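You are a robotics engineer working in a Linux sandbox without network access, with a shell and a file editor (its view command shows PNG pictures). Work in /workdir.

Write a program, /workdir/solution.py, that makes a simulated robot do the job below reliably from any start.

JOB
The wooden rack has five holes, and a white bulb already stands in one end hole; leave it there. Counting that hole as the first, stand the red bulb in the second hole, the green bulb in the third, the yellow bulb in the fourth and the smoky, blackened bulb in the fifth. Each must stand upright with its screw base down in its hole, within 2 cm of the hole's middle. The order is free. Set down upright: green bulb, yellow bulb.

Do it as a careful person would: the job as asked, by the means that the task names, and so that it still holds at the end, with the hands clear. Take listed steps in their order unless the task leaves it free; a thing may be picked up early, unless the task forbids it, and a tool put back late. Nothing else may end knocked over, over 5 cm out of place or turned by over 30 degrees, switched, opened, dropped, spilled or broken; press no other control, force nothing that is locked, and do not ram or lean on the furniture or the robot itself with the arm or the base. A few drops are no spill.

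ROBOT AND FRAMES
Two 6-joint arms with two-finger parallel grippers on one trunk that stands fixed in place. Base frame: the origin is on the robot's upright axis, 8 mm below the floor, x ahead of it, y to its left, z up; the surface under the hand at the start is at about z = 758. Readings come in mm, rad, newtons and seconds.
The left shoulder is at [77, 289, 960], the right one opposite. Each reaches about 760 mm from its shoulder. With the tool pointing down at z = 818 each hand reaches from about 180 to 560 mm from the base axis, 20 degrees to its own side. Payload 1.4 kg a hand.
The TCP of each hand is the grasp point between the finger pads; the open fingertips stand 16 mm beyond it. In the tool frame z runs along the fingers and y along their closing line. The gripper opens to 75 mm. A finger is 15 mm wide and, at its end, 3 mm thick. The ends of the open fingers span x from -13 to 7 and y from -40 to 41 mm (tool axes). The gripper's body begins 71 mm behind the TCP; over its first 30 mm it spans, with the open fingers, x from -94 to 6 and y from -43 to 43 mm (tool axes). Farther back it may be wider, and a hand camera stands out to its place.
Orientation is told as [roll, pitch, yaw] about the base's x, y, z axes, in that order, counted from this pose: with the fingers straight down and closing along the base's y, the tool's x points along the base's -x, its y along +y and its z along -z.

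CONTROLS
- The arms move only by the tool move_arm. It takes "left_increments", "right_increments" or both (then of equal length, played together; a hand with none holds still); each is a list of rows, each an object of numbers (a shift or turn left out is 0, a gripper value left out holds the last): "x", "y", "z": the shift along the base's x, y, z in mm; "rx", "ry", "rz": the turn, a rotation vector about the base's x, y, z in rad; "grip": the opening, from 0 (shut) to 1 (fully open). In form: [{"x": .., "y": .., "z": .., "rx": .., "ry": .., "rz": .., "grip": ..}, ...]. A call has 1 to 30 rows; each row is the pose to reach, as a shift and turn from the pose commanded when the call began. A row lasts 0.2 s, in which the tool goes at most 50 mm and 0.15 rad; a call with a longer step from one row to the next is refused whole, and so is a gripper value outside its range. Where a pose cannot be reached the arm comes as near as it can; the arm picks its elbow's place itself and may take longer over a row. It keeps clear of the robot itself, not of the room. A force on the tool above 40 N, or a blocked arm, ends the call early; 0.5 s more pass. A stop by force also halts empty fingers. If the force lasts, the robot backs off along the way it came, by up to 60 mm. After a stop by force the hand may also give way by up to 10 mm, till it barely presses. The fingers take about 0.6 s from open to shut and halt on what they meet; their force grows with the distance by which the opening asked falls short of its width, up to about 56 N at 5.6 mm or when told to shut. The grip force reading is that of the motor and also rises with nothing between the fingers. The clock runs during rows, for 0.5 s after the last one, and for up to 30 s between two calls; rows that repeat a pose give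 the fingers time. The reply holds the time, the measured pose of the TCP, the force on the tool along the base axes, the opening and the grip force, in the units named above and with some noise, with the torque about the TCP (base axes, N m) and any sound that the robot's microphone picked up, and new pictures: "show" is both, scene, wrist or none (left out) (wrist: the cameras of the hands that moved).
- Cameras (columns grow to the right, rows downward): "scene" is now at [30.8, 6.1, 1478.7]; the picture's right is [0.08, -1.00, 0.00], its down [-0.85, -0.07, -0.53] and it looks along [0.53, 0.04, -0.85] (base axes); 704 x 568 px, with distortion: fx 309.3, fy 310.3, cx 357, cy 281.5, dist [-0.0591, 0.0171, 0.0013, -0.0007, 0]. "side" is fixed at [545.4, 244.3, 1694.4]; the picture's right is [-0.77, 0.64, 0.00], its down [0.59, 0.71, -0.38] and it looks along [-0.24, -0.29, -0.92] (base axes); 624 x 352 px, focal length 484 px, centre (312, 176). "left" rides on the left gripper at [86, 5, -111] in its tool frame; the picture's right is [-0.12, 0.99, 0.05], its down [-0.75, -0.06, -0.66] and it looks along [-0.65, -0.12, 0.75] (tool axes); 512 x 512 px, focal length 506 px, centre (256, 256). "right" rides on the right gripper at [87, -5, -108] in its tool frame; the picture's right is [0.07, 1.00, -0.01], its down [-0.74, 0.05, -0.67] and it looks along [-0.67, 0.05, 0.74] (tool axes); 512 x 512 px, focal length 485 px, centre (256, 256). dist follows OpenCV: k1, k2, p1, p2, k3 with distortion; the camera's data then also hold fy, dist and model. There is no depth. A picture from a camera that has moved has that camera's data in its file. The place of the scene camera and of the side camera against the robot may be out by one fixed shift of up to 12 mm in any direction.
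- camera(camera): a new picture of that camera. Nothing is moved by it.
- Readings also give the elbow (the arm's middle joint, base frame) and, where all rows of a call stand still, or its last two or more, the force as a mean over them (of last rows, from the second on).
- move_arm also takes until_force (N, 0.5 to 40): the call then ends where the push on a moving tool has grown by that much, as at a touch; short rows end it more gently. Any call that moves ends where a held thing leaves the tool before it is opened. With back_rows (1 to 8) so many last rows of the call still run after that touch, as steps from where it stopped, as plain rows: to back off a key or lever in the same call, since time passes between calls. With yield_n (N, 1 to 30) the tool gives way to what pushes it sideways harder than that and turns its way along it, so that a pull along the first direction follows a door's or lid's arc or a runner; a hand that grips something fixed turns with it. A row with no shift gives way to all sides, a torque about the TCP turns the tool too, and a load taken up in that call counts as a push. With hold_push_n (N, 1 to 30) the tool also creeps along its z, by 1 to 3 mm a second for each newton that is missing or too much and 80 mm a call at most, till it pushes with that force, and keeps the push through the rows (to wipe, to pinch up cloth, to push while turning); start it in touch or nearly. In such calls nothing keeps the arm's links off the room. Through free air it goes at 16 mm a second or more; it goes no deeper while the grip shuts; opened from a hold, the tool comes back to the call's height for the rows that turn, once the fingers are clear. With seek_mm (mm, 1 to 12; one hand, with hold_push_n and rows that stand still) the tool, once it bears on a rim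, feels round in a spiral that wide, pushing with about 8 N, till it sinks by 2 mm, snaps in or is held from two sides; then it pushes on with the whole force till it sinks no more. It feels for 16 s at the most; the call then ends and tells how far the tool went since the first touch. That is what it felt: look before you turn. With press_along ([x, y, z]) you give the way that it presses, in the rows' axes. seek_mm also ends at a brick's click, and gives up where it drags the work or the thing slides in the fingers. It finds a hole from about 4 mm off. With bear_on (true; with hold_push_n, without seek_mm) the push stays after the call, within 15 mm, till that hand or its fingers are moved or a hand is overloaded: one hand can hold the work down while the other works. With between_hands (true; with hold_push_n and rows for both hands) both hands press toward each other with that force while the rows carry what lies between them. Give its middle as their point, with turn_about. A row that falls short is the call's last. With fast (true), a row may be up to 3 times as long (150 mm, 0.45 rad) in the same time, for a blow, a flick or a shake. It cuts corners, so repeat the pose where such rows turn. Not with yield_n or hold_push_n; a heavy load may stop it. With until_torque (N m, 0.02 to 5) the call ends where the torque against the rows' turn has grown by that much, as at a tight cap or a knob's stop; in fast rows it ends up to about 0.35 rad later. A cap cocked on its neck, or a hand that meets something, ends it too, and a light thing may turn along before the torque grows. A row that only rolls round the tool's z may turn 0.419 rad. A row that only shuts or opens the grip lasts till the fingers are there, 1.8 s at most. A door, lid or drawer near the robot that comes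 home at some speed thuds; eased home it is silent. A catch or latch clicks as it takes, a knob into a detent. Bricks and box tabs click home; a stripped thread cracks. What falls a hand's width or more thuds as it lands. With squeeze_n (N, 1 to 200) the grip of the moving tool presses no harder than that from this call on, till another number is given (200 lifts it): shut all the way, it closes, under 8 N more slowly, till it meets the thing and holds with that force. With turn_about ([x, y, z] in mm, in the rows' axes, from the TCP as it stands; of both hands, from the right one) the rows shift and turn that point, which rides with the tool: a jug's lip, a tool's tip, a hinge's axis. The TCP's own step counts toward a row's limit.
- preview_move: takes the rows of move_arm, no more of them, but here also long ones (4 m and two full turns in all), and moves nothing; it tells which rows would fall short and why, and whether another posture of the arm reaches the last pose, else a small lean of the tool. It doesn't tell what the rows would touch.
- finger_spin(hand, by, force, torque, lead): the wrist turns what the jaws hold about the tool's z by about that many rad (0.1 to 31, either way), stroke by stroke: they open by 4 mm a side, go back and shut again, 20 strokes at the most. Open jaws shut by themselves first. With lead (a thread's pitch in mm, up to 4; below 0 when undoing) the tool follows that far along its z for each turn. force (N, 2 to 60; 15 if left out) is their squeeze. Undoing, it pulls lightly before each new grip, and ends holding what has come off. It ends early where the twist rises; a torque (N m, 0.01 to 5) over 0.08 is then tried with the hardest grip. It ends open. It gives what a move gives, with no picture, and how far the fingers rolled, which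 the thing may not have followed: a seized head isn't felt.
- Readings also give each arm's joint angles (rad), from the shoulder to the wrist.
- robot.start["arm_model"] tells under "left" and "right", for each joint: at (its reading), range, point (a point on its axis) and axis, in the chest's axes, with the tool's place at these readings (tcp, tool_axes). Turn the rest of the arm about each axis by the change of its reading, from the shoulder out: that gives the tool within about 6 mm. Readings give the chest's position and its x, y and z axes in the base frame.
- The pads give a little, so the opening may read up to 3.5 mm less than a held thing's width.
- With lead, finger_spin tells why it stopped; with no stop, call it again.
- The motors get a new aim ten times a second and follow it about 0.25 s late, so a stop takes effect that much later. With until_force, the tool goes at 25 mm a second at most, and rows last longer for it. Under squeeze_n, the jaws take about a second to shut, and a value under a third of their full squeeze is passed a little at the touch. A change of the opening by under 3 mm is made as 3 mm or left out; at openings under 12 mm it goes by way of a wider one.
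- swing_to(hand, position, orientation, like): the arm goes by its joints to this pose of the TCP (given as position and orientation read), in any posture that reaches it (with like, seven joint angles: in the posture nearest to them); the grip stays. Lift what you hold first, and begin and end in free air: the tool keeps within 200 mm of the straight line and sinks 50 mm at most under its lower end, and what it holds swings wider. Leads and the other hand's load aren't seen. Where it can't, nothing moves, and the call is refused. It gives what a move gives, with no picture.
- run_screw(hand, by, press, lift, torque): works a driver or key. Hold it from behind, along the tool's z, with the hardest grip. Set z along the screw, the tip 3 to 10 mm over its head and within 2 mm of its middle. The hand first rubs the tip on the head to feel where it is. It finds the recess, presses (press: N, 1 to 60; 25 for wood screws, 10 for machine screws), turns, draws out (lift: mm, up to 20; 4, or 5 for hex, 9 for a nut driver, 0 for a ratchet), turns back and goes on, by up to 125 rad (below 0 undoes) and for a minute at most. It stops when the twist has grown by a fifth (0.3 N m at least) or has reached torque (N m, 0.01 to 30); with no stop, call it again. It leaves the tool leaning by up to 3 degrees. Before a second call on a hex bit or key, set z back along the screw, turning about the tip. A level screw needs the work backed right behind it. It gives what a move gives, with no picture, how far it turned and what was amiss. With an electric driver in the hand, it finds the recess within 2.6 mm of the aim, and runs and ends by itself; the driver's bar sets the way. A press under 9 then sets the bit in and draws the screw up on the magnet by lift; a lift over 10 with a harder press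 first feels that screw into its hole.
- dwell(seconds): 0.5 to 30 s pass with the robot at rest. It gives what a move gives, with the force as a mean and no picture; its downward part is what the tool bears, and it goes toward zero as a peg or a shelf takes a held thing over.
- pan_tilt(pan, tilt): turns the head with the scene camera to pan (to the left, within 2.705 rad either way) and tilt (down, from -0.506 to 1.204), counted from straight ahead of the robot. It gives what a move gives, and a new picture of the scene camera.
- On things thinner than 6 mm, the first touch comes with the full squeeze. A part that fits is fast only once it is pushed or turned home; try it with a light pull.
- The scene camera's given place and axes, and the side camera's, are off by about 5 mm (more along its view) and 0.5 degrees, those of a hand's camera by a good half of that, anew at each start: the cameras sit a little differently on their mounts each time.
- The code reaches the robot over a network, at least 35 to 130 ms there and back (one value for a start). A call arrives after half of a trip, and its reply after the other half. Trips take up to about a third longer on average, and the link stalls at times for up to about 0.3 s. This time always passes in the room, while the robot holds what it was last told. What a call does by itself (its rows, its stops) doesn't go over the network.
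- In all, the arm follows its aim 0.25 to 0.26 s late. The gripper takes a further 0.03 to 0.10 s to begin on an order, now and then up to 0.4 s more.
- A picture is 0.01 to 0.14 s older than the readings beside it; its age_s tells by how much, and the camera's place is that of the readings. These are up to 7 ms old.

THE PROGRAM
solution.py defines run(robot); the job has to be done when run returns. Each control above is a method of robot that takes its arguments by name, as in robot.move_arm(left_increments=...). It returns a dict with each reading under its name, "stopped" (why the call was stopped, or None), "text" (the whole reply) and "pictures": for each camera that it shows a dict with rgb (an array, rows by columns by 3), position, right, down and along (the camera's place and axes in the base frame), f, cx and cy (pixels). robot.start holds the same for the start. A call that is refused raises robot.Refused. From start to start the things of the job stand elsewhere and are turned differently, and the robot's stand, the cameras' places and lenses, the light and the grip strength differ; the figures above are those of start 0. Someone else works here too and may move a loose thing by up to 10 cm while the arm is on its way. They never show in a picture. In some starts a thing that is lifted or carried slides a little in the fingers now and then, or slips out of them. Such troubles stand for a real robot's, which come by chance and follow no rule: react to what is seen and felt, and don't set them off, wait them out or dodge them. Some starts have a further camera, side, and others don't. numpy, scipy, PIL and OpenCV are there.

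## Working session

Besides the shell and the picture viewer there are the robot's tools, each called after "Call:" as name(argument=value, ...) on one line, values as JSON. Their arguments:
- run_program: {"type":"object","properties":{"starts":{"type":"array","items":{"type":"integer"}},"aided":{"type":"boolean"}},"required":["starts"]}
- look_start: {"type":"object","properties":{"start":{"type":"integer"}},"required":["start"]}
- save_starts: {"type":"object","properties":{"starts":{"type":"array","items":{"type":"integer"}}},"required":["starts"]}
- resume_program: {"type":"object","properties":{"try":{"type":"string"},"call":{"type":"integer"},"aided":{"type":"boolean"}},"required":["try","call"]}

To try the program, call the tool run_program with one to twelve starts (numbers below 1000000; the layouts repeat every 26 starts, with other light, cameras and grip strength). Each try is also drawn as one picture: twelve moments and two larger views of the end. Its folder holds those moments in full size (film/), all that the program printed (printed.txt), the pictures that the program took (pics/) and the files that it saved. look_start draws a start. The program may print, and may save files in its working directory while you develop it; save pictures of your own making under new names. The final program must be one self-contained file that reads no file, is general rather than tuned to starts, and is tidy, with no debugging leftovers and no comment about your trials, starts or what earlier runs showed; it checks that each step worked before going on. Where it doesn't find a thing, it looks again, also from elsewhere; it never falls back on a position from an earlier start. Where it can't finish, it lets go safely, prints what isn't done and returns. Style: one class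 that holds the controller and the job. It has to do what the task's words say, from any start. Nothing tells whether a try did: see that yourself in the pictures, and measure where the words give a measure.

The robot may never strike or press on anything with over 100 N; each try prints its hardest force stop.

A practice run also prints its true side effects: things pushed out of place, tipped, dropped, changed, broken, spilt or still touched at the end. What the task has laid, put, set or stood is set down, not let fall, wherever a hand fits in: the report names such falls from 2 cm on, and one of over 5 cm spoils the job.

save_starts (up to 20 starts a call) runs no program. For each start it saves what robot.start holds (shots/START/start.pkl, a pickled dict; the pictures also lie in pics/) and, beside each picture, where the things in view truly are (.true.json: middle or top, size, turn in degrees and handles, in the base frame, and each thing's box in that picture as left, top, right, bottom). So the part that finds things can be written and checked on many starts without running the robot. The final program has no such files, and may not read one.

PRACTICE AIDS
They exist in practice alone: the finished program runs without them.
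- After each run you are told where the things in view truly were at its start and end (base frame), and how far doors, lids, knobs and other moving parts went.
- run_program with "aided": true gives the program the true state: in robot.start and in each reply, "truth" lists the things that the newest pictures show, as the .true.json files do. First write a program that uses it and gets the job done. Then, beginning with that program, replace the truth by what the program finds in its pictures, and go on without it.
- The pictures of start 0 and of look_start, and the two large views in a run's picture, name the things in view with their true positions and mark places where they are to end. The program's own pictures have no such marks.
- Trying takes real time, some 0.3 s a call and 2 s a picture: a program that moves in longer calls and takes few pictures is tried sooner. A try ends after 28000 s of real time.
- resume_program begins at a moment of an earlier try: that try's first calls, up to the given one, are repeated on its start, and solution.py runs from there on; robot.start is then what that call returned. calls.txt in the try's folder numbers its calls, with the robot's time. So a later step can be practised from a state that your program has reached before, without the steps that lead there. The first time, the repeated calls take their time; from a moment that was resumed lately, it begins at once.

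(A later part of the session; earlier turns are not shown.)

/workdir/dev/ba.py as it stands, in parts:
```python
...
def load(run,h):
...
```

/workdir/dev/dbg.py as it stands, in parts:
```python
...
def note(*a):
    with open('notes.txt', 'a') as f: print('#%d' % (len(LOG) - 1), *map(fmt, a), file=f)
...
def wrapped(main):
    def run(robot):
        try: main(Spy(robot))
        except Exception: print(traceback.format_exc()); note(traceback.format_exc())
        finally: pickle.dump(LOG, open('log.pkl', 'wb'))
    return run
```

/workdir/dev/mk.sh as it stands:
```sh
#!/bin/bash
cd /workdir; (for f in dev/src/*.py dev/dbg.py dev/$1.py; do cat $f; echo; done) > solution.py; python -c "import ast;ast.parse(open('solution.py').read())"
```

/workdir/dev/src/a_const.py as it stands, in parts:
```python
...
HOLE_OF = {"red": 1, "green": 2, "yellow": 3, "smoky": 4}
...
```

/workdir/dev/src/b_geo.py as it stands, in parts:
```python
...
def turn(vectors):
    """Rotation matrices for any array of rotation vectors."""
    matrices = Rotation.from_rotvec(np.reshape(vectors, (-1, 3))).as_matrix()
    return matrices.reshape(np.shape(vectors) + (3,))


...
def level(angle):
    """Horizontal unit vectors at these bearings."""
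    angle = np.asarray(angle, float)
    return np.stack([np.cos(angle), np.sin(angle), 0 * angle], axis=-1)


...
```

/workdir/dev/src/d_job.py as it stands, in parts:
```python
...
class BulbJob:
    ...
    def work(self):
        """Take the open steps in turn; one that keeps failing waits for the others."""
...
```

```bash
cd /workdir/dev; cat > x7.py <<'EOF'
class Faulty(BulbJob):
    """Practice harness: falsifies what the program believes."""
    def __init__(self, robot):
        super().__init__(robot)
        self.rng = np.random.default_rng(int(abs(sum(robot.start["left_position"]) * 10 + sum(robot.start["right_position"]) * 1000)))
        self.faults = dict(zip(HOLE_OF, map(str, self.rng.permutation(["early", "late", "rack", "slide"]))))
        note("FAULT", self.faults)
    def due(self, name, kind):
        if self.faults.get(name) == kind:
            del self.faults[name]; self.d = self.rng.uniform(30, 100) * level(self.rng.uniform(0, 6.28)); note("FAULT", name, kind, self.d); return True
    def inspect(self, name):
        if name in self.bulbs and self.due(name, "early"): self.bulbs[name].centre = self.bulbs[name].centre + self.d
        b = super().inspect(name)
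        if self.due(name, "late"): b.centre = b.centre + self.d
        return b
    def insert(self, arm, goal, axes):
        if self.due(goal.name, "rack"):
            self.rack.centre = self.rack.centre + self.d; goal.centre = goal.centre + self.d
            for n in self.seated: self.bulbs[n].centre = self.bulbs[n].centre + self.d
        if self.due(goal.name, "slide"):
            arm.load.centre = arm.load.centre + np.array([self.d[0], 0, self.d[1]]) / 10; arm.load.axis = turn(np.array([0, self.d[0] / 300, 0])) @ arm.load.axis
        super().insert(arm, goal, axes)
run = wrapped(lambda robot: Faulty(robot).work())
EOF
./mk.sh x7; python -c "print([26*k+j for k,j in zip((391,1777,4021,9133,15011,22222,30001,37777),(0,3,5,6,7,8,10,12))])"
```

```text
[10166, 46205, 104551, 237464, 390293, 577780, 780036, 982214]
```

Call:
run_program(starts=[10166,46205,104551,237464,390293,577780], aided=true)

```text
start 10166: the program ran to its end; ended at 559 s after 150 calls; force stops 0; side effects: none; picture: runs/018_start10166/film.png
truly, at the start (base frame, mm): red bulb middle [307.0, 280.0, 810.0], turned -74.0 degrees; wooden bulb rack middle [504.0, -15.0, 773.0], turned -84.0 degrees; green bulb middle [373.0, 122.0, 810.0], turned -7.0 degrees; yellow bulb middle [398.0, -77.0, 810.0], turned -87.0 degrees; blackened bulb middle [324.0, -171.0, 810.0], turned 79.0 degrees; empty hole of the bulb rack top [517.0, -151.0, 766.0], turned -84.0 degrees; white bulb middle [491.0, 120.0, 818.0], turned -27.0 degrees; taped-off cord end middle [659.0, 122.0, 761.0], turned 98.0 degrees
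truly, at the end (base frame, mm): red bulb middle [496.0, 54.0, 818.0], turned -97.0 degrees; wooden bulb rack middle [504.0, -15.0, 773.0], turned -85.0 degrees; green bulb middle [504.0, -16.0, 818.0], turned -144.0 degrees; yellow bulb middle [510.0, -83.0, 818.0], turned -94.0 degrees; blackened bulb middle [517.0, -151.0, 818.0], turned 71.0 degrees; empty hole of the bulb rack top [517.0, -151.0, 766.0], turned -85.0 degrees; white bulb middle [491.0, 120.0, 818.0], turned -27.0 degrees; test clamp lid middle [368.0, 612.0, 794.0], turned to -0.0 degrees (shut 0.0, open 100.0); red holder tail middle [454.0, -675.0, 763.0]; black lamp holder middle [388.0, -765.0, 777.0], turned -8.0 degrees
truly, parts that move: test clamp lid turns from 0 (shut) to 100 (open) degrees: -0 at the start, -0 to -0 on the way, -0 at the end
Starting over: the green bulb is not where it was.
Starting over: the rack is not where it was.
All bulbs stand in their holes.

start 46205: the program ran to its end; ended at 431 s after 116 calls; force stops 0; side effects: none; picture: runs/018_start46205/film.png
truly, at the start (base frame, mm): red bulb middle [423.0, 263.0, 799.0], turned 172.0 degrees; wooden bulb rack middle [497.0, -2.0, 762.0], turned -89.0 degrees; green bulb middle [311.0, 51.0, 799.0], turned 6.0 degrees; yellow bulb middle [399.0, -22.0, 799.0], turned 92.0 degrees; blackened bulb middle [349.0, -199.0, 799.0], turned 172.0 degrees; empty hole of the bulb rack top [500.0, -138.0, 755.0], turned -89.0 degrees; white bulb middle [494.0, 134.0, 807.0], turned 39.0 degrees
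truly, at the end (base frame, mm): red bulb middle [495.0, 67.0, 807.0], turned 158.0 degrees; wooden bulb rack middle [498.0, -2.0, 762.0], turned -88.0 degrees; green bulb middle [498.0, 0.0, 807.0], turned -17.0 degrees; yellow bulb middle [500.0, -70.0, 807.0], turned 77.0 degrees; blackened bulb middle [503.0, -138.0, 807.0], turned -166.0 degrees; empty hole of the bulb rack top [503.0, -138.0, 755.0], turned -88.0 degrees; white bulb middle [493.0, 134.0, 807.0], turned 40.0 degrees; test clamp lid middle [354.0, 625.0, 784.0], turned to -0.0 degrees (shut 0.0, open 100.0); red holder tail middle [412.0, -665.0, 752.0]; black lamp holder middle [343.0, -753.0, 766.0], turned -10.0 degrees
truly, parts that move: test clamp lid turns from 0 (shut) to 100 (open) degrees: -0 at the start, -0 to -0 on the way, -0 at the end
Starting over: the green bulb is not where it was.
Starting over: the smoky bulb is not where it was.
Starting over: the rack is not where it was.
All bulbs stand in their holes.

start 104551: the program ran to its end; ended at 418 s after 113 calls; force stops 0; side effects: none; picture: runs/018_start104551/film.png
truly, at the start (base frame, mm): red bulb middle [357.0, 150.0, 798.0], turned -5.0 degrees; wooden bulb rack middle [538.0, -44.0, 762.0], turned -94.0 degrees; green bulb middle [448.0, 19.0, 798.0], turned 1.0 degrees; yellow bulb middle [351.0, -94.0, 798.0], turned -171.0 degrees; blackened bulb middle [304.0, -295.0, 798.0], turned -93.0 degrees; empty hole of the bulb rack top [529.0, -179.0, 755.0], turned -94.0 degrees; white bulb middle [547.0, 92.0, 807.0], turned -16.0 degrees
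truly, at the end (base frame, mm): red bulb middle [543.0, 25.0, 807.0], turned -26.0 degrees; wooden bulb rack middle [538.0, -43.0, 762.0], turned -94.0 degrees; green bulb middle [538.0, -44.0, 807.0], turned -21.0 degrees; yellow bulb middle [533.0, -112.0, 807.0], turned 174.0 degrees; blackened bulb middle [529.0, -179.0, 807.0], turned -79.0 degrees; empty hole of the bulb rack top [529.0, -179.0, 755.0], turned -94.0 degrees; white bulb middle [545.0, 92.0, 807.0], turned -16.0 degrees; test clamp lid middle [453.0, 594.0, 783.0], turned to -0.0 degrees (shut 0.0, open 100.0); red holder tail middle [393.0, -695.0, 752.0]; black lamp holder middle [317.0, -777.0, 766.0], turned -15.0 degrees
truly, parts that move: test clamp lid turns from 0 (shut) to 100 (open) degrees: -0 at the start, -0 to -0 on the way, -0 at the end
Starting over: the red bulb is not where it was.
Starting over: the rack is not where it was.
All bulbs stand in their holes.

start 237464: the program ran to its end; ended at 375 s after 104 calls; force stops 0; side effects: none; picture: runs/018_start237464/film.png
truly, at the start (base frame, mm): red bulb middle [436.0, 241.0, 794.0], turned -89.0 degrees; wooden bulb rack middle [592.0, -51.0, 758.0], turned -91.0 degrees; green bulb middle [476.0, 0.0, 794.0], turned 83.0 degrees; yellow bulb middle [423.0, -119.0, 794.0], turned 86.0 degrees; blackened bulb middle [398.0, -198.0, 794.0], turned 86.0 degrees; empty hole of the bulb rack top [590.0, -187.0, 751.0], turned -91.0 degrees; white bulb middle [594.0, 85.0, 803.0], turned -144.0 degrees
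truly, at the end (base frame, mm): red bulb middle [596.0, 17.0, 803.0], turned -103.0 degrees; wooden bulb rack middle [596.0, -50.0, 758.0], turned -90.0 degrees; green bulb middle [598.0, -49.0, 803.0], turned 97.0 degrees; yellow bulb middle [597.0, -119.0, 803.0], turned 79.0 degrees; blackened bulb middle [598.0, -186.0, 803.0], turned 86.0 degrees; empty hole of the bulb rack top [597.0, -186.0, 751.0], turned -90.0 degrees; white bulb middle [594.0, 85.0, 803.0], turned -142.0 degrees; test clamp lid middle [474.0, 581.0, 779.0], turned to -0.0 degrees (shut 0.0, open 100.0); red holder tail middle [482.0, -709.0, 748.0]; black lamp holder middle [410.0, -795.0, 762.0], turned -12.0 degrees
truly, parts that move: test clamp lid turns from 0 (shut) to 100 (open) degrees: -0 at the start, -0 to -0 on the way, -0 at the end
Starting over: the rack is not where it was.
All bulbs stand in their holes.

start 390293: the program ran to its end; ended at 545 s after 151 calls; force stops 0; side effects: none; picture: runs/018_start390293/film.png
truly, at the start (base frame, mm): red bulb middle [445.0, 199.0, 802.0], turned 165.0 degrees; wooden bulb rack middle [566.0, 41.0, 765.0], turned -85.0 degrees; green bulb middle [409.0, 57.0, 802.0], turned -89.0 degrees; yellow bulb middle [407.0, -84.0, 802.0], turned 100.0 degrees; blackened bulb middle [469.0, -226.0, 802.0], turned 89.0 degrees; empty hole of the bulb rack top [579.0, -95.0, 758.0], turned -85.0 degrees; white bulb middle [553.0, 176.0, 810.0], turned -58.0 degrees; test clamp lid middle [378.0, 656.0, 786.0], turned to -0.0 degrees (shut 0.0, open 100.0)
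truly, at the end (base frame, mm): red bulb middle [582.0, 115.0, 810.0], turned 179.0 degrees; wooden bulb rack middle [574.0, 46.0, 765.0], turned -97.0 degrees; green bulb middle [575.0, 47.0, 810.0], turned -117.0 degrees; yellow bulb middle [567.0, -21.0, 810.0], turned 85.0 degrees; blackened bulb middle [556.0, -90.0, 810.0], turned 104.0 degrees; empty hole of the bulb rack top [558.0, -89.0, 758.0], turned -97.0 degrees; white bulb middle [588.0, 181.0, 810.0], turned -68.0 degrees; test clamp lid middle [378.0, 656.0, 786.0], turned to -0.0 degrees (shut 0.0, open 100.0); black lamp holder middle [467.0, -719.0, 769.0], turned -5.0 degrees; red holder tail middle [530.0, -626.0, 755.0]
truly, parts that move: test clamp lid turns from 0 (shut) to 100 (open) degrees: -0 at the start, -0 to -0 on the way, -0 at the end
Starting over: the green bulb has turned in the fingers.
Starting over: the rack is not where it was.
Starting over: the yellow bulb is not where it was.
All bulbs stand in their holes.

start 577780: the program ran to its end; ended at 396 s after 111 calls; force stops 0; side effects: white bulb was to be left alone; picture: runs/018_start577780/film.png
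truly, at the start (base frame, mm): red bulb middle [551.0, 269.0, 811.0], turned -179.0 degrees; wooden bulb rack middle [546.0, 52.0, 775.0], turned -89.0 degrees; green bulb middle [363.0, 66.0, 811.0], turned 65.0 degrees; yellow bulb middle [399.0, -48.0, 811.0], turned 90.0 degrees; blackened bulb middle [478.0, -162.0, 811.0], turned 1.0 degrees; empty hole of the bulb rack top [549.0, -84.0, 768.0], turned -89.0 degrees; white bulb middle [543.0, 188.0, 820.0], turned -65.0 degrees; test clamp lid middle [406.0, 680.0, 796.0], turned to -0.0 degrees (shut 0.0, open 100.0)
truly, at the end (base frame, mm): red bulb middle [567.0, 124.0, 819.0], turned -158.0 degrees; wooden bulb rack middle [560.0, 56.0, 774.0], turned -95.0 degrees; green bulb middle [560.0, 57.0, 819.0], turned 80.0 degrees; yellow bulb middle [555.0, -11.0, 819.0], turned 83.0 degrees; blackened bulb middle [547.0, -81.0, 819.0], turned 0.0 degrees; empty hole of the bulb rack top [548.0, -79.0, 767.0], turned -95.0 degrees; white bulb middle [563.0, 202.0, 822.0], turned -83.0 degrees; test clamp lid middle [406.0, 680.0, 796.0], turned to -0.0 degrees (shut 0.0, open 100.0); red holder tail middle [459.0, -609.0, 765.0]; black lamp holder middle [390.0, -697.0, 779.0], turned -10.0 degrees; red wire end middle [496.0, -722.0, 761.0], turned -107.0 degrees
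truly, parts that move: test clamp lid turns from 0 (shut) to 100 (open) degrees: -0 at the start, -0 to -0 on the way, -0 at the end
Starting over: the rack is not where it was.
Starting over: the smoky bulb is not where it was.
All bulbs stand in their holes.
```

```bash
cd /workdir && cat dev/mk.sh && wc -l dev/src/*.py && cat dev/src/a_const.py dev/src/b_geo.py
```

```text
#!/bin/bash
cd /workdir; (for f in dev/src/*.py dev/dbg.py dev/$1.py; do cat $f; echo; done) > solution.py; python -c "import ast;ast.parse(open('solution.py').read())"
   68 dev/src/a_const.py
  457 dev/src/b_geo.py
  168 dev/src/c_arm.py
  739 dev/src/d_job.py
 1432 total
"""Stand four loose bulbs in their holes of the rack.

Lengths are in mm and angles in rad, in the base frame. The head camera finds
the things. Each arm then calibrates itself on the rack's holes, and its hand
camera guides every grip and every insertion by fitting outlines to edges.
"""
import itertools
from types import SimpleNamespace as Record

import cv2
import numpy as np
from scipy.optimize import least_squares
from scipy.spatial.transform import Rotation

# The job: holes are counted from 0, which holds the white bulb.
HOLE_OF = {"red": 1, "green": 2, "yellow": 3, "smoky": 4}
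HUES = {"red": (0, 20), "green": (140, 35), "yellow": (48, 16)}  # degrees

# A bulb, measured along its axis from the globe's centre.
GLOBE = 29.4
NECK = np.array([[18, 24.0], [21, 22.6], [24, 21.0], [27, 19.4], [30, 18.0],
                 [33, 16.9], [36, 16.0], [39, 15.1], [42, 14.3], [46, 13.5]])
SCREW = 12.9
COLLAR, LAST_THREAD, FOOT = 49.5, 66.8, 74.5
DIP = 0.25  # of a lying bulb's axis
BALLS = np.array([[0, GLOBE], [25, 20], [45, 15], [62, 16]])  # that enclose it

# The rack. Its frame lies in the middle of its top, x towards the last hole.
RACK_LENGTH, RACK_WIDTH, RACK_HEIGHT = 340.0, 70.0, 30.0
HOLE_RADIUS, HOLE_DEPTH, HOLE_PITCH = 14.75, 22.0, 68.0
HOLES = np.outer(np.arange(-2, 3), [HOLE_PITCH, 0, 0])
SEAT = FOOT - HOLE_DEPTH

# The robot and the part of the bench that is searched.
SIDE = {"left": 1, "right": -1}
UP = np.array([0.0, 0.0, 1.0])
TOOL_DOWN = np.diag([-1.0, 1.0, -1.0])
OPEN = 75.0
PAD = 0.9  # how far a finger's visible edge stands into the opening
BENCH_X, BENCH_Y, BENCH_Z = (210, 760), (-560, 560), 755.0
SEARCH_X, SEARCH_Y = (300, 600), (-420, 421)  # by a hand
JOINT_ERROR = np.radians([1.2, 1.5, 0, 1.8, 4, 2.5, 3])
JOINT_STICTION = np.array([9, 22, 0, -24, 14, 10, 12]) * 1e-3
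SHOULDER = np.eye(7)[1]
MOST_SWING = 1.38  # inwards; beyond it the forearm meets the trunk
SHAKE = np.linspace(1, 0, 10) * (-1) ** np.arange(10)
# Cross-sections of a finger: z, least x, most x, thickness (tool axes).
FINGER = np.array([[-65, -62, 12, 24], [-33, -40, 8, 14], [-14, -24, 6, 8],
                   [9, -5, 7, 4], [16, 0, 7, 3]], float)

# How the job is done.
GRIP = np.array([-3.0, 0.0, -5.0])  # where the globe's centre is held (tool axes)
SQUEEZE = 30.0
STANDOFF = 55.0  # along the tool, before a grip and after a release
TRAVEL_HEIGHT = 185.0  # of an empty hand over the bench
HOVER, LOW_HOVER = 22.0, 9.0  # of a carried bulb's foot over the rack's top
CARRY_HEIGHT = RACK_HEIGHT + HOVER + FOOT
SUNK = HOLE_DEPTH - 7  # a foot that is this deep is in its hole
PARKED = np.array([250.0, 470.0, 1020.0])
SPINS = np.radians(np.arange(-180, 180, 7.5))  # of the tool about a bulb's axis
MOST_TRIES = 12

# Pan and tilt of the head; tilt, yaw and distance of a hand that looks at something.
HEAD_VIEWS = [(0.0, 1.0), (0.45, 0.9), (-0.45, 0.9), (0.0, 0.75)]
CALIBRATION_VIEWS = [(0.1, 0, 380), (0.45, 0.5, 300), (0.15, 1.5, 330), (0.5, 1.3, 260)]
INSPECTION_VIEWS = [(0.0, 0, 290), (0.0, 0.6, 260), (0.2, -0.4, 320), (0.0, 1.2, 290)]


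def unit(v):
    return v / np.maximum(np.linalg.norm(v, axis=-1, keepdims=True), 1e-9)


def norm(v):
    return np.linalg.norm(v, axis=-1)


def dot(a, b):
    return np.sum(a * b, axis=-1, keepdims=True)


def turn(vectors):
    """Rotation matrices for any array of rotation vectors."""
    matrices = Rotation.from_rotvec(np.reshape(vectors, (-1, 3))).as_matrix()
    return matrices.reshape(np.shape(vectors) + (3,))


def turn_between(start, end):
    return Rotation.from_matrix(end @ np.swapaxes(start, -1, -2)).as_rotvec()


def level(angle):
    """Horizontal unit vectors at these bearings."""
    angle = np.asarray(angle, float)
    return np.stack([np.cos(angle), np.sin(angle), 0 * angle], axis=-1)


def grid(*axes):
    return np.stack(np.meshgrid(*axes, indexing="ij"), -1).reshape(-1, len(axes))


def best_apart(points, scores, spacing, count):
    """Indices of the best scores whose points keep a spacing from each other."""
    scores, found = np.array(scores, float), []
    while len(found) < count and np.isfinite(scores.max()):
        found.append(int(scores.argmax()))
        scores[norm(points - points[found[-1]]) < spacing] = -np.inf
    return found


def finger_points(gap, side, heights):
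    """Corners and mid-points of a finger's cross-sections, in the tool frame."""
    points = []
    for z in heights:
        low, high, thick = (np.interp(z, FINGER[:, 0], FINGER[:, i]) for i in (1, 2, 3))
        points += [[x, side * (gap / 2 + y), z]
                   for x in (low, (low + high) / 2, high) for y in (0, thick)]
    return np.array(points)


# Pictures ------------------------------------------------------------------

def make_view(picture):
    """A picture with its camera's data, in brightness and two colour contrasts."""
    rgb = np.asarray(picture["rgb"], np.float32)
    red, green, blue = cv2.split(rgb)
    tone = cv2.merge([cv2.GaussianBlur(0.3 * red + 0.59 * green + 0.11 * blue, (0, 0), 0.7),
                      cv2.GaussianBlur(1.2 * (red - green), (0, 0), 1.0),
                      cv2.GaussianBlur(1.2 * ((red + green) / 2 - blue), (0, 0), 1.0)])
    return Record(
        rgb=rgb, tone=tone, clear=np.ones(rgb.shape[:2], np.float32), fields={},
        eye=np.array(picture["position"], float),
        axes=np.column_stack([picture["right"], picture["down"], picture["along"]]),
        focal=np.array([picture["f"], picture.get("fy", picture["f"])]),
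        middle=np.array([picture["cx"], picture["cy"]]) - 0.5, dist=picture.get("dist"))


def distortion(view, xy):
    if view.dist is None:
        return 0.0
    k1, k2, p1, p2, k3 = view.dist
    r2, tangential = dot(xy, xy), np.array([p2, p1])
    return xy * (r2 * (k1 + r2 * (k2 + r2 * k3)) + 2 * dot(xy, tangential)) + r2 * tangential


def project(view, points):
    local = (points - view.eye) @ view.axes
    xy = np.clip(local[..., :2] / np.maximum(local[..., 2:], 1.0), -5, 5)
    return (xy + distortion(view, xy)) * view.focal + view.middle


def rays(view, pixels):
    seen = xy = (np.asarray(pixels, float) - view.middle) / view.focal
    for _ in range(6):
        xy = seen - distortion(view, xy)
    return unit(np.concatenate([xy, np.ones_like(xy[..., :1])], -1) @ view.axes.T)


def at_height(view, directions, z):
    """Where lines of sight meet a horizontal plane."""
    return view.eye + directions * (z - view.eye[2]) / directions[..., 2:]


def sample(image, pixels):
    """Interpolated values of an image at any array of pixels; 0 outside it."""
    flat = np.asarray(pixels, np.float32).reshape(-1, 2)
    padded = np.pad(flat, ((0, -len(flat) % 1024), (0, 0))).reshape(-1, 1024, 2)
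    values = cv2.remap(image, padded, None, cv2.INTER_LINEAR)
    values = values.reshape(-1, *image.shape[2:])[:len(flat)]
    return values.reshape(np.shape(pixels)[:-1] + image.shape[2:])


def hide(view, points, margin):
    """The view with the convex hull of these points left out."""
    hull = cv2.convexHull(np.round(project(view, points)).astype(np.int32))
    clear = view.clear.copy()
    cv2.fillConvexPoly(clear, hull, 0)
    cv2.polylines(clear, [hull], True, 0, 2 * margin + 1)
    return Record(**{**vars(view), "clear": clear})


def edge_field(view, blur):
    """Edge directions as doubled angles; an edge that stands out has a length near 1."""
    if blur not in view.fields:
        tone = cv2.GaussianBlur(view.tone, (0, 0), blur)
        gx, gy = cv2.Sobel(tone, -1, 1, 0, scale=1 / 8), cv2.Sobel(tone, -1, 0, 1, scale=1 / 8)
        xx, yy, xy = (gx * gx).sum(2), (gy * gy).sum(2), (gx * gy).sum(2)
        strength = (0.55 * (xx + yy) + 2 * cv2.GaussianBlur(xx + yy, (0, 0), 3 * blur + 2)
                    + 2 * np.percentile(xx + yy, 30) + 0.1)
        view.fields[blur] = cv2.merge([(xx - yy) / strength, 2 * xy / strength])
    return view.fields[blur]


def colour_mask(view, name):
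    hue, saturation, value = cv2.split(
        cv2.cvtColor(cv2.GaussianBlur(view.rgb, (0, 0), 0.8) / 255, cv2.COLOR_RGB2HSV))
    if name == "white":
        return ((saturation < 0.3) & (value > 0.5)).astype(np.float32)
    middle, width = HUES[name]
    near = np.abs((hue - middle + 180) % 360 - 180) < width
    return (near & (saturation > (0.35 if name == "green" else 0.55))
            & (value > 0.15)).astype(np.float32)


# Outlines ------------------------------------------------------------------
# An outline holds points on a thing's edges, their tangents, whether each is
# seen and the part that it belongs to. Leading axes count candidate poses.

def joined(**parts):
    shapes = [points.shape for points, _, _ in parts.values()]
    return Record(
        points=np.concatenate([p[0] for p in parts.values()], -2),
        tangents=np.concatenate([np.broadcast_to(p[1], s)
                                 for p, s in zip(parts.values(), shapes)], -2),
        seen=np.concatenate([np.broadcast_to(p[2], s[:-1] + (1,))[..., 0]
                             for p, s in zip(parts.values(), shapes)], -1),
        part=np.repeat(list(parts), [s[-2] for s in shapes]))


def globe_rim(eye, centre, count):
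    """Points and tangents of a globe's silhouette."""
    centre = centre[..., None, :]
    towards = unit(eye - centre)
    sine = GLOBE / norm(eye - centre)[..., None]
    first = unit(np.cross(towards, [0.6, 0.8, 0.0]))
    angle = np.linspace(0, 2 * np.pi, count, endpoint=False)[:, None]
    out = np.cos(angle) * first + np.sin(angle) * np.cross(towards, first)
    return (centre + GLOBE * (sine * towards + np.sqrt(np.abs(1 - sine ** 2)) * out),
            np.cross(towards, out))


def globe_outline(eye, centre, count=28):
    return joined(globe=(*globe_rim(eye, centre, count), True))


def bulb_outline(eye, centre, axis, clear_glass, count=64):
    """The outline of a bulb; axis points from the globe's centre to the foot."""
    rim, rim_tangents = globe_rim(eye, centre, count)
    centre, axis = centre[..., None, :], np.broadcast_to(axis, centre.shape)[..., None, :]
    along = dot(eye - centre, axis)
    near = unit(eye - centre - along * axis + 1e-6)
    across, side = np.maximum(dot(eye - centre, near), 1e-3), np.cross(axis, near)

    def surface(height, radius, angle):
        out = np.cos(angle) * near + np.sin(angle) * side
        points = centre + height * axis + radius * out
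        beside_globe = norm(np.cross(unit(points - eye), centre - eye))[..., None] > GLOBE + 1
        return points, out, beside_globe

    def flanks(height, radius, slope, through_glass):
        height, radius, slope = (np.tile(v + 0 * height, 2)[:, None]
                                 for v in (height, radius, slope))
        cosine = (radius + slope * (along - height)) / across
        sign = np.repeat([1, -1], len(height) // 2)[:, None]
        points, out, free = surface(height, radius, sign * np.arccos(np.clip(cosine, -1, 1)))
        return (points, unit(np.cross(out - slope * axis, eye - points)),
                (np.abs(cosine) < 0.9) & (free | through_glass))

    def ring(height, spread, number):
        points, out, free = surface(height, SCREW, np.linspace(-spread, spread, number)[:, None])
        return points, np.cross(axis, out), (free | clear_glass) & (along < height)

    return joined(
        globe=(rim, rim_tangents, dot(rim - centre, axis) < 13),
        neck=flanks(NECK[:, 0], NECK[:, 1], np.gradient(NECK[:, 1], NECK[:, 0]), False),
        screw=flanks(np.linspace(COLLAR + 3, LAST_THREAD - 1, count // 10), SCREW, 0, clear_glass),
        end=ring(LAST_THREAD, 1.3, count // 4),
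        collar=ring(COLLAR, 3.0, count // 2) if clear_glass else ring(COLLAR, 1.1, count // 5))


def rack_outline(eye, centre, axes, holes, count=32):
    """The rims of these holes and the edges of the rack's top."""
    angle = np.tile(np.linspace(0, 2 * np.pi, count, endpoint=False), len(holes))
    rims = np.repeat(HOLES[list(holes)], count, 0) + HOLE_RADIUS * level(angle)
    sides = grid(np.linspace(-0.48, 0.48, count) * RACK_LENGTH,
                 [-RACK_WIDTH / 2, RACK_WIDTH / 2], [0])
    ends = grid([-RACK_LENGTH / 2, RACK_LENGTH / 2],
                np.linspace(-0.4, 0.4, count // 3) * RACK_WIDTH, [0])
    to_base = np.swapaxes(axes, -1, -2)

    def placed(points, tangents):
        return centre[..., None, :] + points @ to_base, np.atleast_2d(tangents) @ to_base, True

    return joined(hole=placed(rims, level(angle + np.pi / 2)),
                  side=placed(sides, [1.0, 0, 0]), end=placed(ends, [0, 1.0, 0]))


def rim_outline(centre):
    angle = np.linspace(0, 2 * np.pi, 64, endpoint=False)
    return joined(hole=(centre[..., None, :] + HOLE_RADIUS * level(angle),
                        level(angle + np.pi / 2), True))


def in_picture(view, outline):
    """An outline's pixels, their normals and which of them can be seen."""
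    pixels = project(view, outline.points)
    along = unit(project(view, outline.points + 0.1 * outline.tangents) - pixels)
    inside = ((pixels > 4) & (pixels < np.array(view.clear.shape[::-1]) - 5)).all(-1)
    return (pixels, np.stack([-along[..., 1], along[..., 0]], -1),
            outline.seen & inside & (sample(view.clear, pixels) > 0.99))


def agreement(view, outline, blur):
    """For each point, how well an edge runs along the outline, and if it is seen."""
    pixels, normals, seen = in_picture(view, outline)
    field = sample(edge_field(view, blur), pixels)
    nx, ny = normals[..., 0], normals[..., 1]
    return (field[..., 0] * (nx * nx - ny * ny) + field[..., 1] * 2 * nx * ny) * seen, seen


def match(view, outline, blur=0.8, parts=None):
    """How well a picture shows an outline: near 1 if fully, near 0 by chance."""
    values, seen = agreement(view, outline, blur)
    used = np.isin(outline.part, parts or outline.part)
    return values[..., used].sum(-1) / np.maximum(seen[..., used].sum(-1), 0.35 * used.sum() + 1)


def nearest_edges(view, pixels, normals, reach, dark_inside):
    """The offset of the likeliest edge along each normal, and a weight for it."""
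    steps = np.arange(-reach - 1, reach + 1.01, 0.5)
    along = np.stack([normals[:, 1], -normals[:, 0]], -1)
    spots = (pixels[:, None, None] + steps[:, None, None] * normals[:, None, None]
             + np.arange(-1.5, 2)[:, None] * along[:, None, None])
    spots = np.clip(spots, 0, np.array(view.clear.shape[::-1]) - 1)
    profile = sample(view.tone, spots).mean(2)
    slope = profile[:, 2:] - profile[:, :-2]
    strength = np.where(dark_inside[:, None], np.maximum(slope[..., 0], 0), norm(slope))
    before, here, after = strength[:, :-2], strength[:, 1:-1], strength[:, 2:]
    peaks = here * ((here >= before) & (here > after))
    best = (np.sqrt(peaks) * np.exp(-(steps[2:-2] / reach) ** 2)).argmax(1)
    before, here, after, peak = (v[np.arange(len(best)), best]
                                 for v in (before, here, after, peaks))
    fine = 0.25 * (after - before) / np.maximum(2 * here - before - after, 1e-3)
    return steps[2:-2][best] + np.clip(fine, -0.25, 0.25), peak ** 2 / (peak ** 2 + 9)


def reaches_at(view, point, lengths):
    """Search ranges in pixels for these lengths at a point."""
    return np.maximum(np.round(np.array(lengths) * view.focal[0] / norm(point - view.eye)), 2)


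def blur_at(view, point, length):
    return max(round(length * view.focal[0] / norm(point - view.eye), 1), 0.8)


def fit_outline(view, outline_at, spreads, reaches):
    """Parameters that lay an outline on the edges; each has a prior of 0 +- spread."""
    spreads = np.asarray(spreads, float)
    x, probes = np.zeros(len(spreads)), np.vstack([0 * spreads, 0.01 * np.diag(spreads)])
    for reach in reaches:
        outline = outline_at(x * spreads + probes)
        pixels, normals, seen = in_picture(view, outline)
        if seen[0].sum() < 8:
            break
        pixels, normals, part = pixels[:, seen[0]], normals[0, seen[0]], outline.part[seen[0]]
        offsets, weights = nearest_edges(view, pixels[0], normals, reach, part == "hole")
        slopes = ((pixels[1:] - pixels[0]) * normals).sum(-1).T / 0.01
        step = 0 * x
        for scale in (1.0, 0.6, 0.4, 0.3, 0.25):
            robust = weights / (1 + ((offsets - slopes @ step) / (scale * reach)) ** 2) ** 2
            step = np.linalg.solve((slopes.T * robust) @ slopes + np.eye(len(x)),
                                   (slopes.T * robust) @ offsets - x)
        x = x + step
    return x * spreads


def fit_globe(view, centre):
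    """The centre of the globe that lies near this one."""
    return centre + fit_outline(view, lambda x: globe_outline(view.eye, centre + x, 64),
                                [5, 5, 5], reaches_at(view, centre, [3.5, 2, 1]))


def fit_bulb(view, expected, centre, axes):
    """The bulb with this globe and about one of these axes, laid on its edges.

    Where the globe hides the neck, the expected axis is kept.
    """
    def outline(centres, directions):
        return bulb_outline(view.eye, centres, directions, expected.name == "smoky")

    def pose(x):
        return centre + x[..., :3], unit(axis + np.cross(x[..., 3:], axis))

    values, _ = agreement(view, outline(centre + 0 * axes, axes), blur_at(view, centre, 0.7))
    axis = axes[np.argmax(values.sum(-1) - np.minimum(30 * norm(axes - expected.axis), 7))]
    centre, axis = pose(fit_outline(view, lambda x: outline(*pose(x)), [3, 3, 3] + [0.05] * 3,
                                    reaches_at(view, centre, [2, 1.3, 0.8, 0.8])))
    return Record(name=expected.name, centre=centre, axis=axis,
                  match=match(view, outline(centre, axis)))


def fit_rack(view, rack, holes, spreads, reaches):
    """The rack moved onto its edges, with its match."""
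    def pose(x):
        return rack.centre + x[..., :3], turn(x[..., 3:]) @ rack.axes

    def outline_at(x):
        return rack_outline(view.eye, *pose(x), holes)

    x = fit_outline(view, outline_at, spreads, reaches)
    centre, axes = pose(x)
    return Record(centre=centre, axes=axes, match=match(view, outline_at(x)))


def hole_tops(rack):
    return rack.centre + HOLES @ rack.axes.T


def seats(rack):
    """Where the globes' centres are when bulbs stand in the holes."""
    return hole_tops(rack) + SEAT * UP


# Finding things ------------------------------------------------------------

def disc(view, centres, radii, count=12):
    """Pixels on rings of these radii (mm) round points."""
    rings = np.multiply.outer(radii, level(np.arange(count) * 2 * np.pi / count)[:, :2])
    scale = view.focal[0] / ((centres - view.eye) @ view.axes[:, 2])
    return project(view, centres)[..., None, :] + scale[..., None, None] * rings.reshape(-1, 2)


def smokiness(view, inside, around):
    """How much discs look like smoky glass: evenly grey, with a patch of soot."""
    glass, ground = sample(view.tone, inside), sample(view.tone, around)
    light = np.median(ground[..., 0], 1) + 10
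    tint = np.median(glass[..., 1:], 1)
    soot = 1 - np.percentile(glass[..., 0], 4, 1) / (np.percentile(ground[..., 0], 20, 1) + 1)
    greyer = (np.percentile(ground[..., 2], 30, 1) - tint[:, 1]) / light
    mottled = norm(glass[..., 1:] - tint[:, None]).mean(1) / light
    contrast = np.abs(np.log((np.percentile(glass[..., 0], 70, 1) + 10) / light))
    return (np.clip(2 * soot - 0.3, -0.3, 0.7) + np.clip(2.5 * greyer, 0, 0.4)
            - 3 * np.maximum(mottled - 0.05, 0) - np.clip(contrast - 0.3, 0, 0.3)
            - np.maximum(norm(tint) / light - 0.2, 0))


def globe_scores(view, spots):
    """The roundest of these spots, and for each loose bulb how much they look like its globe."""
    roundness = match(view, globe_outline(view.eye, spots), blur_at(view, spots.mean(0), 1.1))
    roundest = np.argsort(roundness)[-4000:]
    roundest = roundest[best_apart(spots[roundest], roundness[roundest], 9, 400)]
    spots, roundness = spots[roundest], roundness[roundest]
    inside, around = disc(view, spots, [6, 12, 18, 24]), disc(view, spots, [37, 42])

    def share(mask, pixels):
        return (sample(mask * view.clear, pixels).mean(1)
                / np.maximum(sample(view.clear, pixels).mean(1), 0.4))

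    scores, coloured = {}, 0
    for name in HUES:
        mask = colour_mask(view, name)
        filled = share(mask, inside)
        coloured = coloured + filled
        scores[name] = np.where(filled > 0.5, roundness + filled - share(mask, around), 0)
    # From close by, the rim of the smoky glass tells more than its shade.
    far = np.minimum(0.55 * norm(spots - view.eye) / view.focal[0], 1)
    scores["smoky"] = (1.5 * roundness + far * smokiness(view, inside, around)
                       + 0.6 * (1 - far) - coloured)
    return spots, scores


def find_globes(view, spots):
    """For each loose bulb, the spots that look like its globe, the likeliest first."""
    spots, scores = globe_scores(view, spots)
    return {name: [spots[i] for i in best_apart(spots, score, 20, 5) if score[i] > 0.5]
            for name, score in scores.items()}


def find_dark_spots(view, height):
    """Places at this height that look like an empty hole."""
    spots = grid(np.arange(*BENCH_X, 2.0), np.arange(*BENCH_Y, 2.0), [height])
    light = np.ascontiguousarray(view.tone[..., 0])
    ring = level(np.arange(8) * np.pi / 4)
    inner, *outers = (sample(light, project(view, spots[:, None] + size * HOLE_RADIUS * ring))
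                      for size in (0.6, 1.35, 1.7))
    contrast = np.max([(outer.min(1) - inner.max(1)) / (outer.mean(1) + 10) * weight
                       for outer, weight in zip(outers, (1, 0.6))], 0)
    return [spots[i] for i in best_apart(spots, contrast, 25, 10) if contrast[i] > 0.1]


def find_rack(view, bench, globes, height_spread):
    """The rack, from pairs of holes or seated globes; None if it is not seen."""
    marks = find_dark_spots(view, bench + RACK_HEIGHT)
    marks += [at_height(view, spot - view.eye, bench + RACK_HEIGHT + SEAT) - SEAT * UP
              for name in HUES for spot in globes[name][:2]]
    white, best, best_score = colour_mask(view, "white"), None, 0.9
    for first, second in itertools.permutations(marks, 2):
        steps = int(round(norm(second - first) / HOLE_PITCH))
        if not 1 <= steps <= 3 or abs(norm(second - first) / steps - HOLE_PITCH) > 6:
            continue
        along = unit(second - first)
        for index in range(1, 5 - steps):
            centre = (first + second) / 2 - along * (index + steps / 2 - 2) * HOLE_PITCH
            rack = Record(centre=centre, axes=np.column_stack([along, np.cross(UP, along), UP]))
            whiteness = sample(white, disc(view, seats(rack)[0], [8, 18])).mean()
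            if whiteness < 0.3:
                continue
            empty = [i for i in range(1, 5) if hole_match(view, rack, [i]) > 0.4]
            rack = fit_rack(view, rack, empty, [15, 15, height_spread, 1e-3, 1e-3, 0.05], (3, 2, 2))
            shown = np.maximum([hole_match(view, rack, [i]) for i in range(5)],
                               seat_matches(view, rack))
            score = rack.match + shown.mean() + 0.3 * whiteness
            if score > best_score:
                best, best_score = rack, score
    return best


def hole_match(view, rack, holes):
    return match(view, rack_outline(view.eye, rack.centre, rack.axes, holes), parts=["hole"])


def seat_matches(view, rack):
    """For each hole, how well the picture shows a globe over it."""
    shifts = np.arange(-4, 4.1)
    spots = seats(rack)[:, None] + grid(shifts, shifts, [0])
    return match(view, globe_outline(view.eye, spots, 48)).max(1)


def find_seated(view, rack):
    """The hole of each bulb that stands in the rack."""
    seated = {"white": 0}
    for index in 1 + np.flatnonzero(seat_matches(view, rack)[1:] > 0.2):
        glass = disc(view, seats(rack)[index], [6, 12, 18, 24])
        colours = [name for name in HUES if sample(colour_mask(view, name), glass).mean() > 0.3]
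        seated[colours[0] if colours else "smoky"] = index
    return seated
```

```bash
cd /workdir && cat dev/src/c_arm.py
```

```text
def sight_rack(view, rack, holes, most_turn):
    """The rack as a hand camera sees it, whose own pose may be far out."""
    tops, best, best_score = hole_tops(rack) - view.eye, None, 0
    pairs = itertools.permutations(find_dark_spots(view, rack.centre[2]), 2)
    for spots, indices in itertools.product(pairs, itertools.combinations(holes, 2)):
        seen, known = unit(np.array(spots) - view.eye), tops[list(indices)]
        rotation = Rotation.align_vectors(seen, unit(known))[0]
        ratio = norm(unit(known[0]) - unit(known[1])) / norm(seen[0] - seen[1])
        if rotation.magnitude() > most_turn or not 0.8 < ratio < 1.25:
            continue
        offset = rack.centre - view.eye + (ratio - 1) * known.mean(0)
        guess = Record(centre=view.eye + rotation.apply(offset),
                       axes=rotation.as_matrix() @ rack.axes)
        found = fit_rack(view, guess, holes, [8, 8, 8, 0.04, 0.04, 0.04], (10, 6, 4, 3))
        score = agreement(view, rack_outline(view.eye, found.centre, found.axes, holes), 0.8)[0].sum()
        if found.match > 0.55 and score > best_score:
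            best, best_score = found, score
    return best


# Arms ----------------------------------------------------------------------
# A pose is a pair of the TCP's position and the tool's axes (as columns).

def turned(matrices, vectors):
    return (matrices @ np.asarray(vectors, float)[..., None])[..., 0]


def angle_about(axis, start, end):
    return np.arctan2(dot(axis, np.cross(start, end)),
                      dot(start, end) - dot(axis, start) * dot(axis, end))


def read_pose(reply, hand):
    return (np.array(reply[hand + "_position"], float),
            Rotation.from_euler("xyz", reply[hand + "_orientation"]).as_matrix() @ TOOL_DOWN)


def make_arm(hand, start):
    model, chest = start["arm_model"][hand], np.array(start["chest position"])
    position, axes = read_pose(start, hand)
    camera = make_view(start["pictures"][hand])
    camera.eye, camera.axes = (camera.eye - position) @ axes, axes.T @ camera.axes
    camera.eye = camera_place(camera, start[hand + "_finger_gap"] - 2 * PAD)
    arm = Record(
        hand=hand, camera=camera, command=(position, axes),
        at=np.array(model["at"]), limits=np.array(model["range"]) + [0.015, -0.015],
        pivots=np.array(model["point"]) + chest, hinges=unit(np.array(model["axis"])),
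        tcp=np.array(model["tcp"]) + chest,
        tool=Rotation.from_matrix(np.transpose(model["tool_axes"])).as_matrix(),
        offsets=np.zeros(7), shift=np.zeros(3), sag=np.zeros(7), calibrated=False, load=None)
    arm.limits[2], arm.limits[0, 1] = 0, MOST_SWING
    arm.aim = inverse(arm, position, axes)[0]
    return arm


def forward(arm, joints):
    """The pose of the tool at these joint angles."""
    position, axes = arm.tcp, arm.tool
    for i in reversed(range(len(arm.at))):
        rotation = turn((joints[..., i, None] - arm.at[i]) * arm.hinges[i])
        position, axes = arm.pivots[i] + turned(rotation, position - arm.pivots[i]), rotation @ axes
    return position, axes


def inverse(arm, position, axes):
    """Joint angles for poses, and how far they keep from limits and a straight elbow."""
    base, shoulder, _, elbow, wrist, cross, flange = arm.pivots
    swing, pitch, _, _, _, wave, roll = arm.hinges
    hub = flange + roll * dot(cross - flange, roll)
    change = axes @ arm.tool.T
    aim = position + turned(change, hub - arm.tcp) - base
    swung = angle_about(swing, hub - base, aim)
    change = turn(-swung * swing) @ change
    pointing = turned(change, roll)
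    waved = ((np.arcsin(np.clip(dot(pointing, pitch), -1, 1)) - np.arcsin(roll @ pitch))
             * np.sign(pitch @ np.cross(wave, roll)))
    pitched = angle_about(pitch, roll, pointing)
    rolled = angle_about(pointing, turned(turn(pitched * pitch), wave), turned(change, wave))
    reach = (base + turned(turn(-swung * swing), aim) - shoulder
             - turned(turn(pitched * pitch), hub - wrist))
    upper, fore = elbow - shoulder, wrist - elbow
    bend = np.arccos(np.clip((dot(reach, reach) - upper @ upper - fore @ fore)
                             / (2 * norm(upper) * norm(fore)), -1, 1))
    bent = bend - angle_about(pitch, upper, fore)
    raised = angle_about(pitch, upper + turned(turn(bent * pitch), fore), reach)
    joints = arm.at + np.concatenate(
        [swung, raised, 0 * bent, bent, pitched - raised - bent, waved, rolled], -1)
    room = np.minimum(joints - arm.limits[:, 0], arm.limits[:, 1] - joints)
    room[..., 2] = bend[..., 0] - 0.25
    return joints, room.min(-1)


def read_joints(arm, reply):
    return inverse(arm, *read_pose(reply, arm.hand))[0]


def true_pose(arm, joints):
    """Where the tool really is when the joints read these angles."""
    position, axes = forward(arm, joints + arm.offsets)
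    return position + arm.shift, axes


def joints_for(arm, position, axes):
    """What the joints read when the tool really has this pose."""
    return inverse(arm, position - arm.shift, axes)[0] - arm.offsets


def joint_room(arm, position, axes):
    """How far the joints keep from their limits, both as they are and as they read."""
    as_read = forward(arm, joints_for(arm, position, axes))
    return np.minimum(inverse(arm, position - arm.shift, axes)[1], inverse(arm, *as_read)[1])


def without_gripper(camera, gap):
    """A view in the tool's frame with the fingers and their mount left out."""
    for side in (1, -1):
        camera = hide(camera, finger_points(gap, side, FINGER[:, 0]), 7)
    return hide(camera, grid([-94, 10], [-90, 90], [-64, -90]), 7)


def in_tool_frame(arm, view):
    """A hand camera's whole picture, placed in its tool's frame."""
    return Record(**{**vars(view), "eye": arm.camera.eye, "axes": arm.camera.axes,
                     "clear": np.ones_like(view.clear)})


def camera_place(camera, gap):
    """Where a hand camera really sits in the tool frame, told by the fingers' inner edges."""
    heights = np.linspace(-20, 8, 20)
    edge = np.column_stack([np.interp(heights, FINGER[:, 0], FINGER[:, 1]), 0 * heights, heights])
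    places = np.outer([1, -1], gap / 2 + np.arange(-9, 9.1, 0.1))
    edges = edge + np.multiply.outer(places, [[0, 1, 0]])
    matches = match(camera, joined(finger=(edges, unit(edge[-1] - edge[0]), True)), 1.2)
    if matches.max(1).min() < 0.4:
        return camera.eye
    plus, minus = places[[0, 1], matches.argmax(1)]
    from_edges = camera.eye - edge.mean(0) - [0, (plus + minus) / 2, 0]
    note("camera", (plus + minus) / 2, (plus - minus) / 2, matches.max(1).min())
    return edge.mean(0) + from_edges * gap / (plus - minus)


def hand_view(arm, reply):
    """A hand camera's picture, placed where the camera really is."""
    view = in_tool_frame(arm, make_view(reply["pictures"][arm.hand]))
    view = without_gripper(view, reply[arm.hand + "_finger_gap"])
    position, axes = true_pose(arm, read_joints(arm, reply))
    view.eye, view.axes = position + axes @ view.eye, axes @ view.axes
    return view


def fit_arm(arm, rack, sightings):
    """Set the joint offsets and the shift that explain how the hand saw the rack.

    A sighting holds the joints' readings and the rack's centre and axes in the
    tool's frame. Returns how far each sighting stays off, in mm.
    """
    joints, centres, frames = (np.array(column) for column in zip(*sightings))
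    spreads = np.r_[JOINT_ERROR, 12, 12, 12]

    def errors(x):
        arm.offsets, arm.shift = np.split(x * spreads, [-3])
        position, axes = forward(arm, joints + arm.offsets)
        return np.hstack([position + arm.shift + turned(axes, centres) - rack.centre,
                          200 * turn_between(rack.axes, axes @ frames)])

    return norm(errors(least_squares(lambda x: np.r_[errors(x).ravel() / 2, x], 0 * spreads).x))
```

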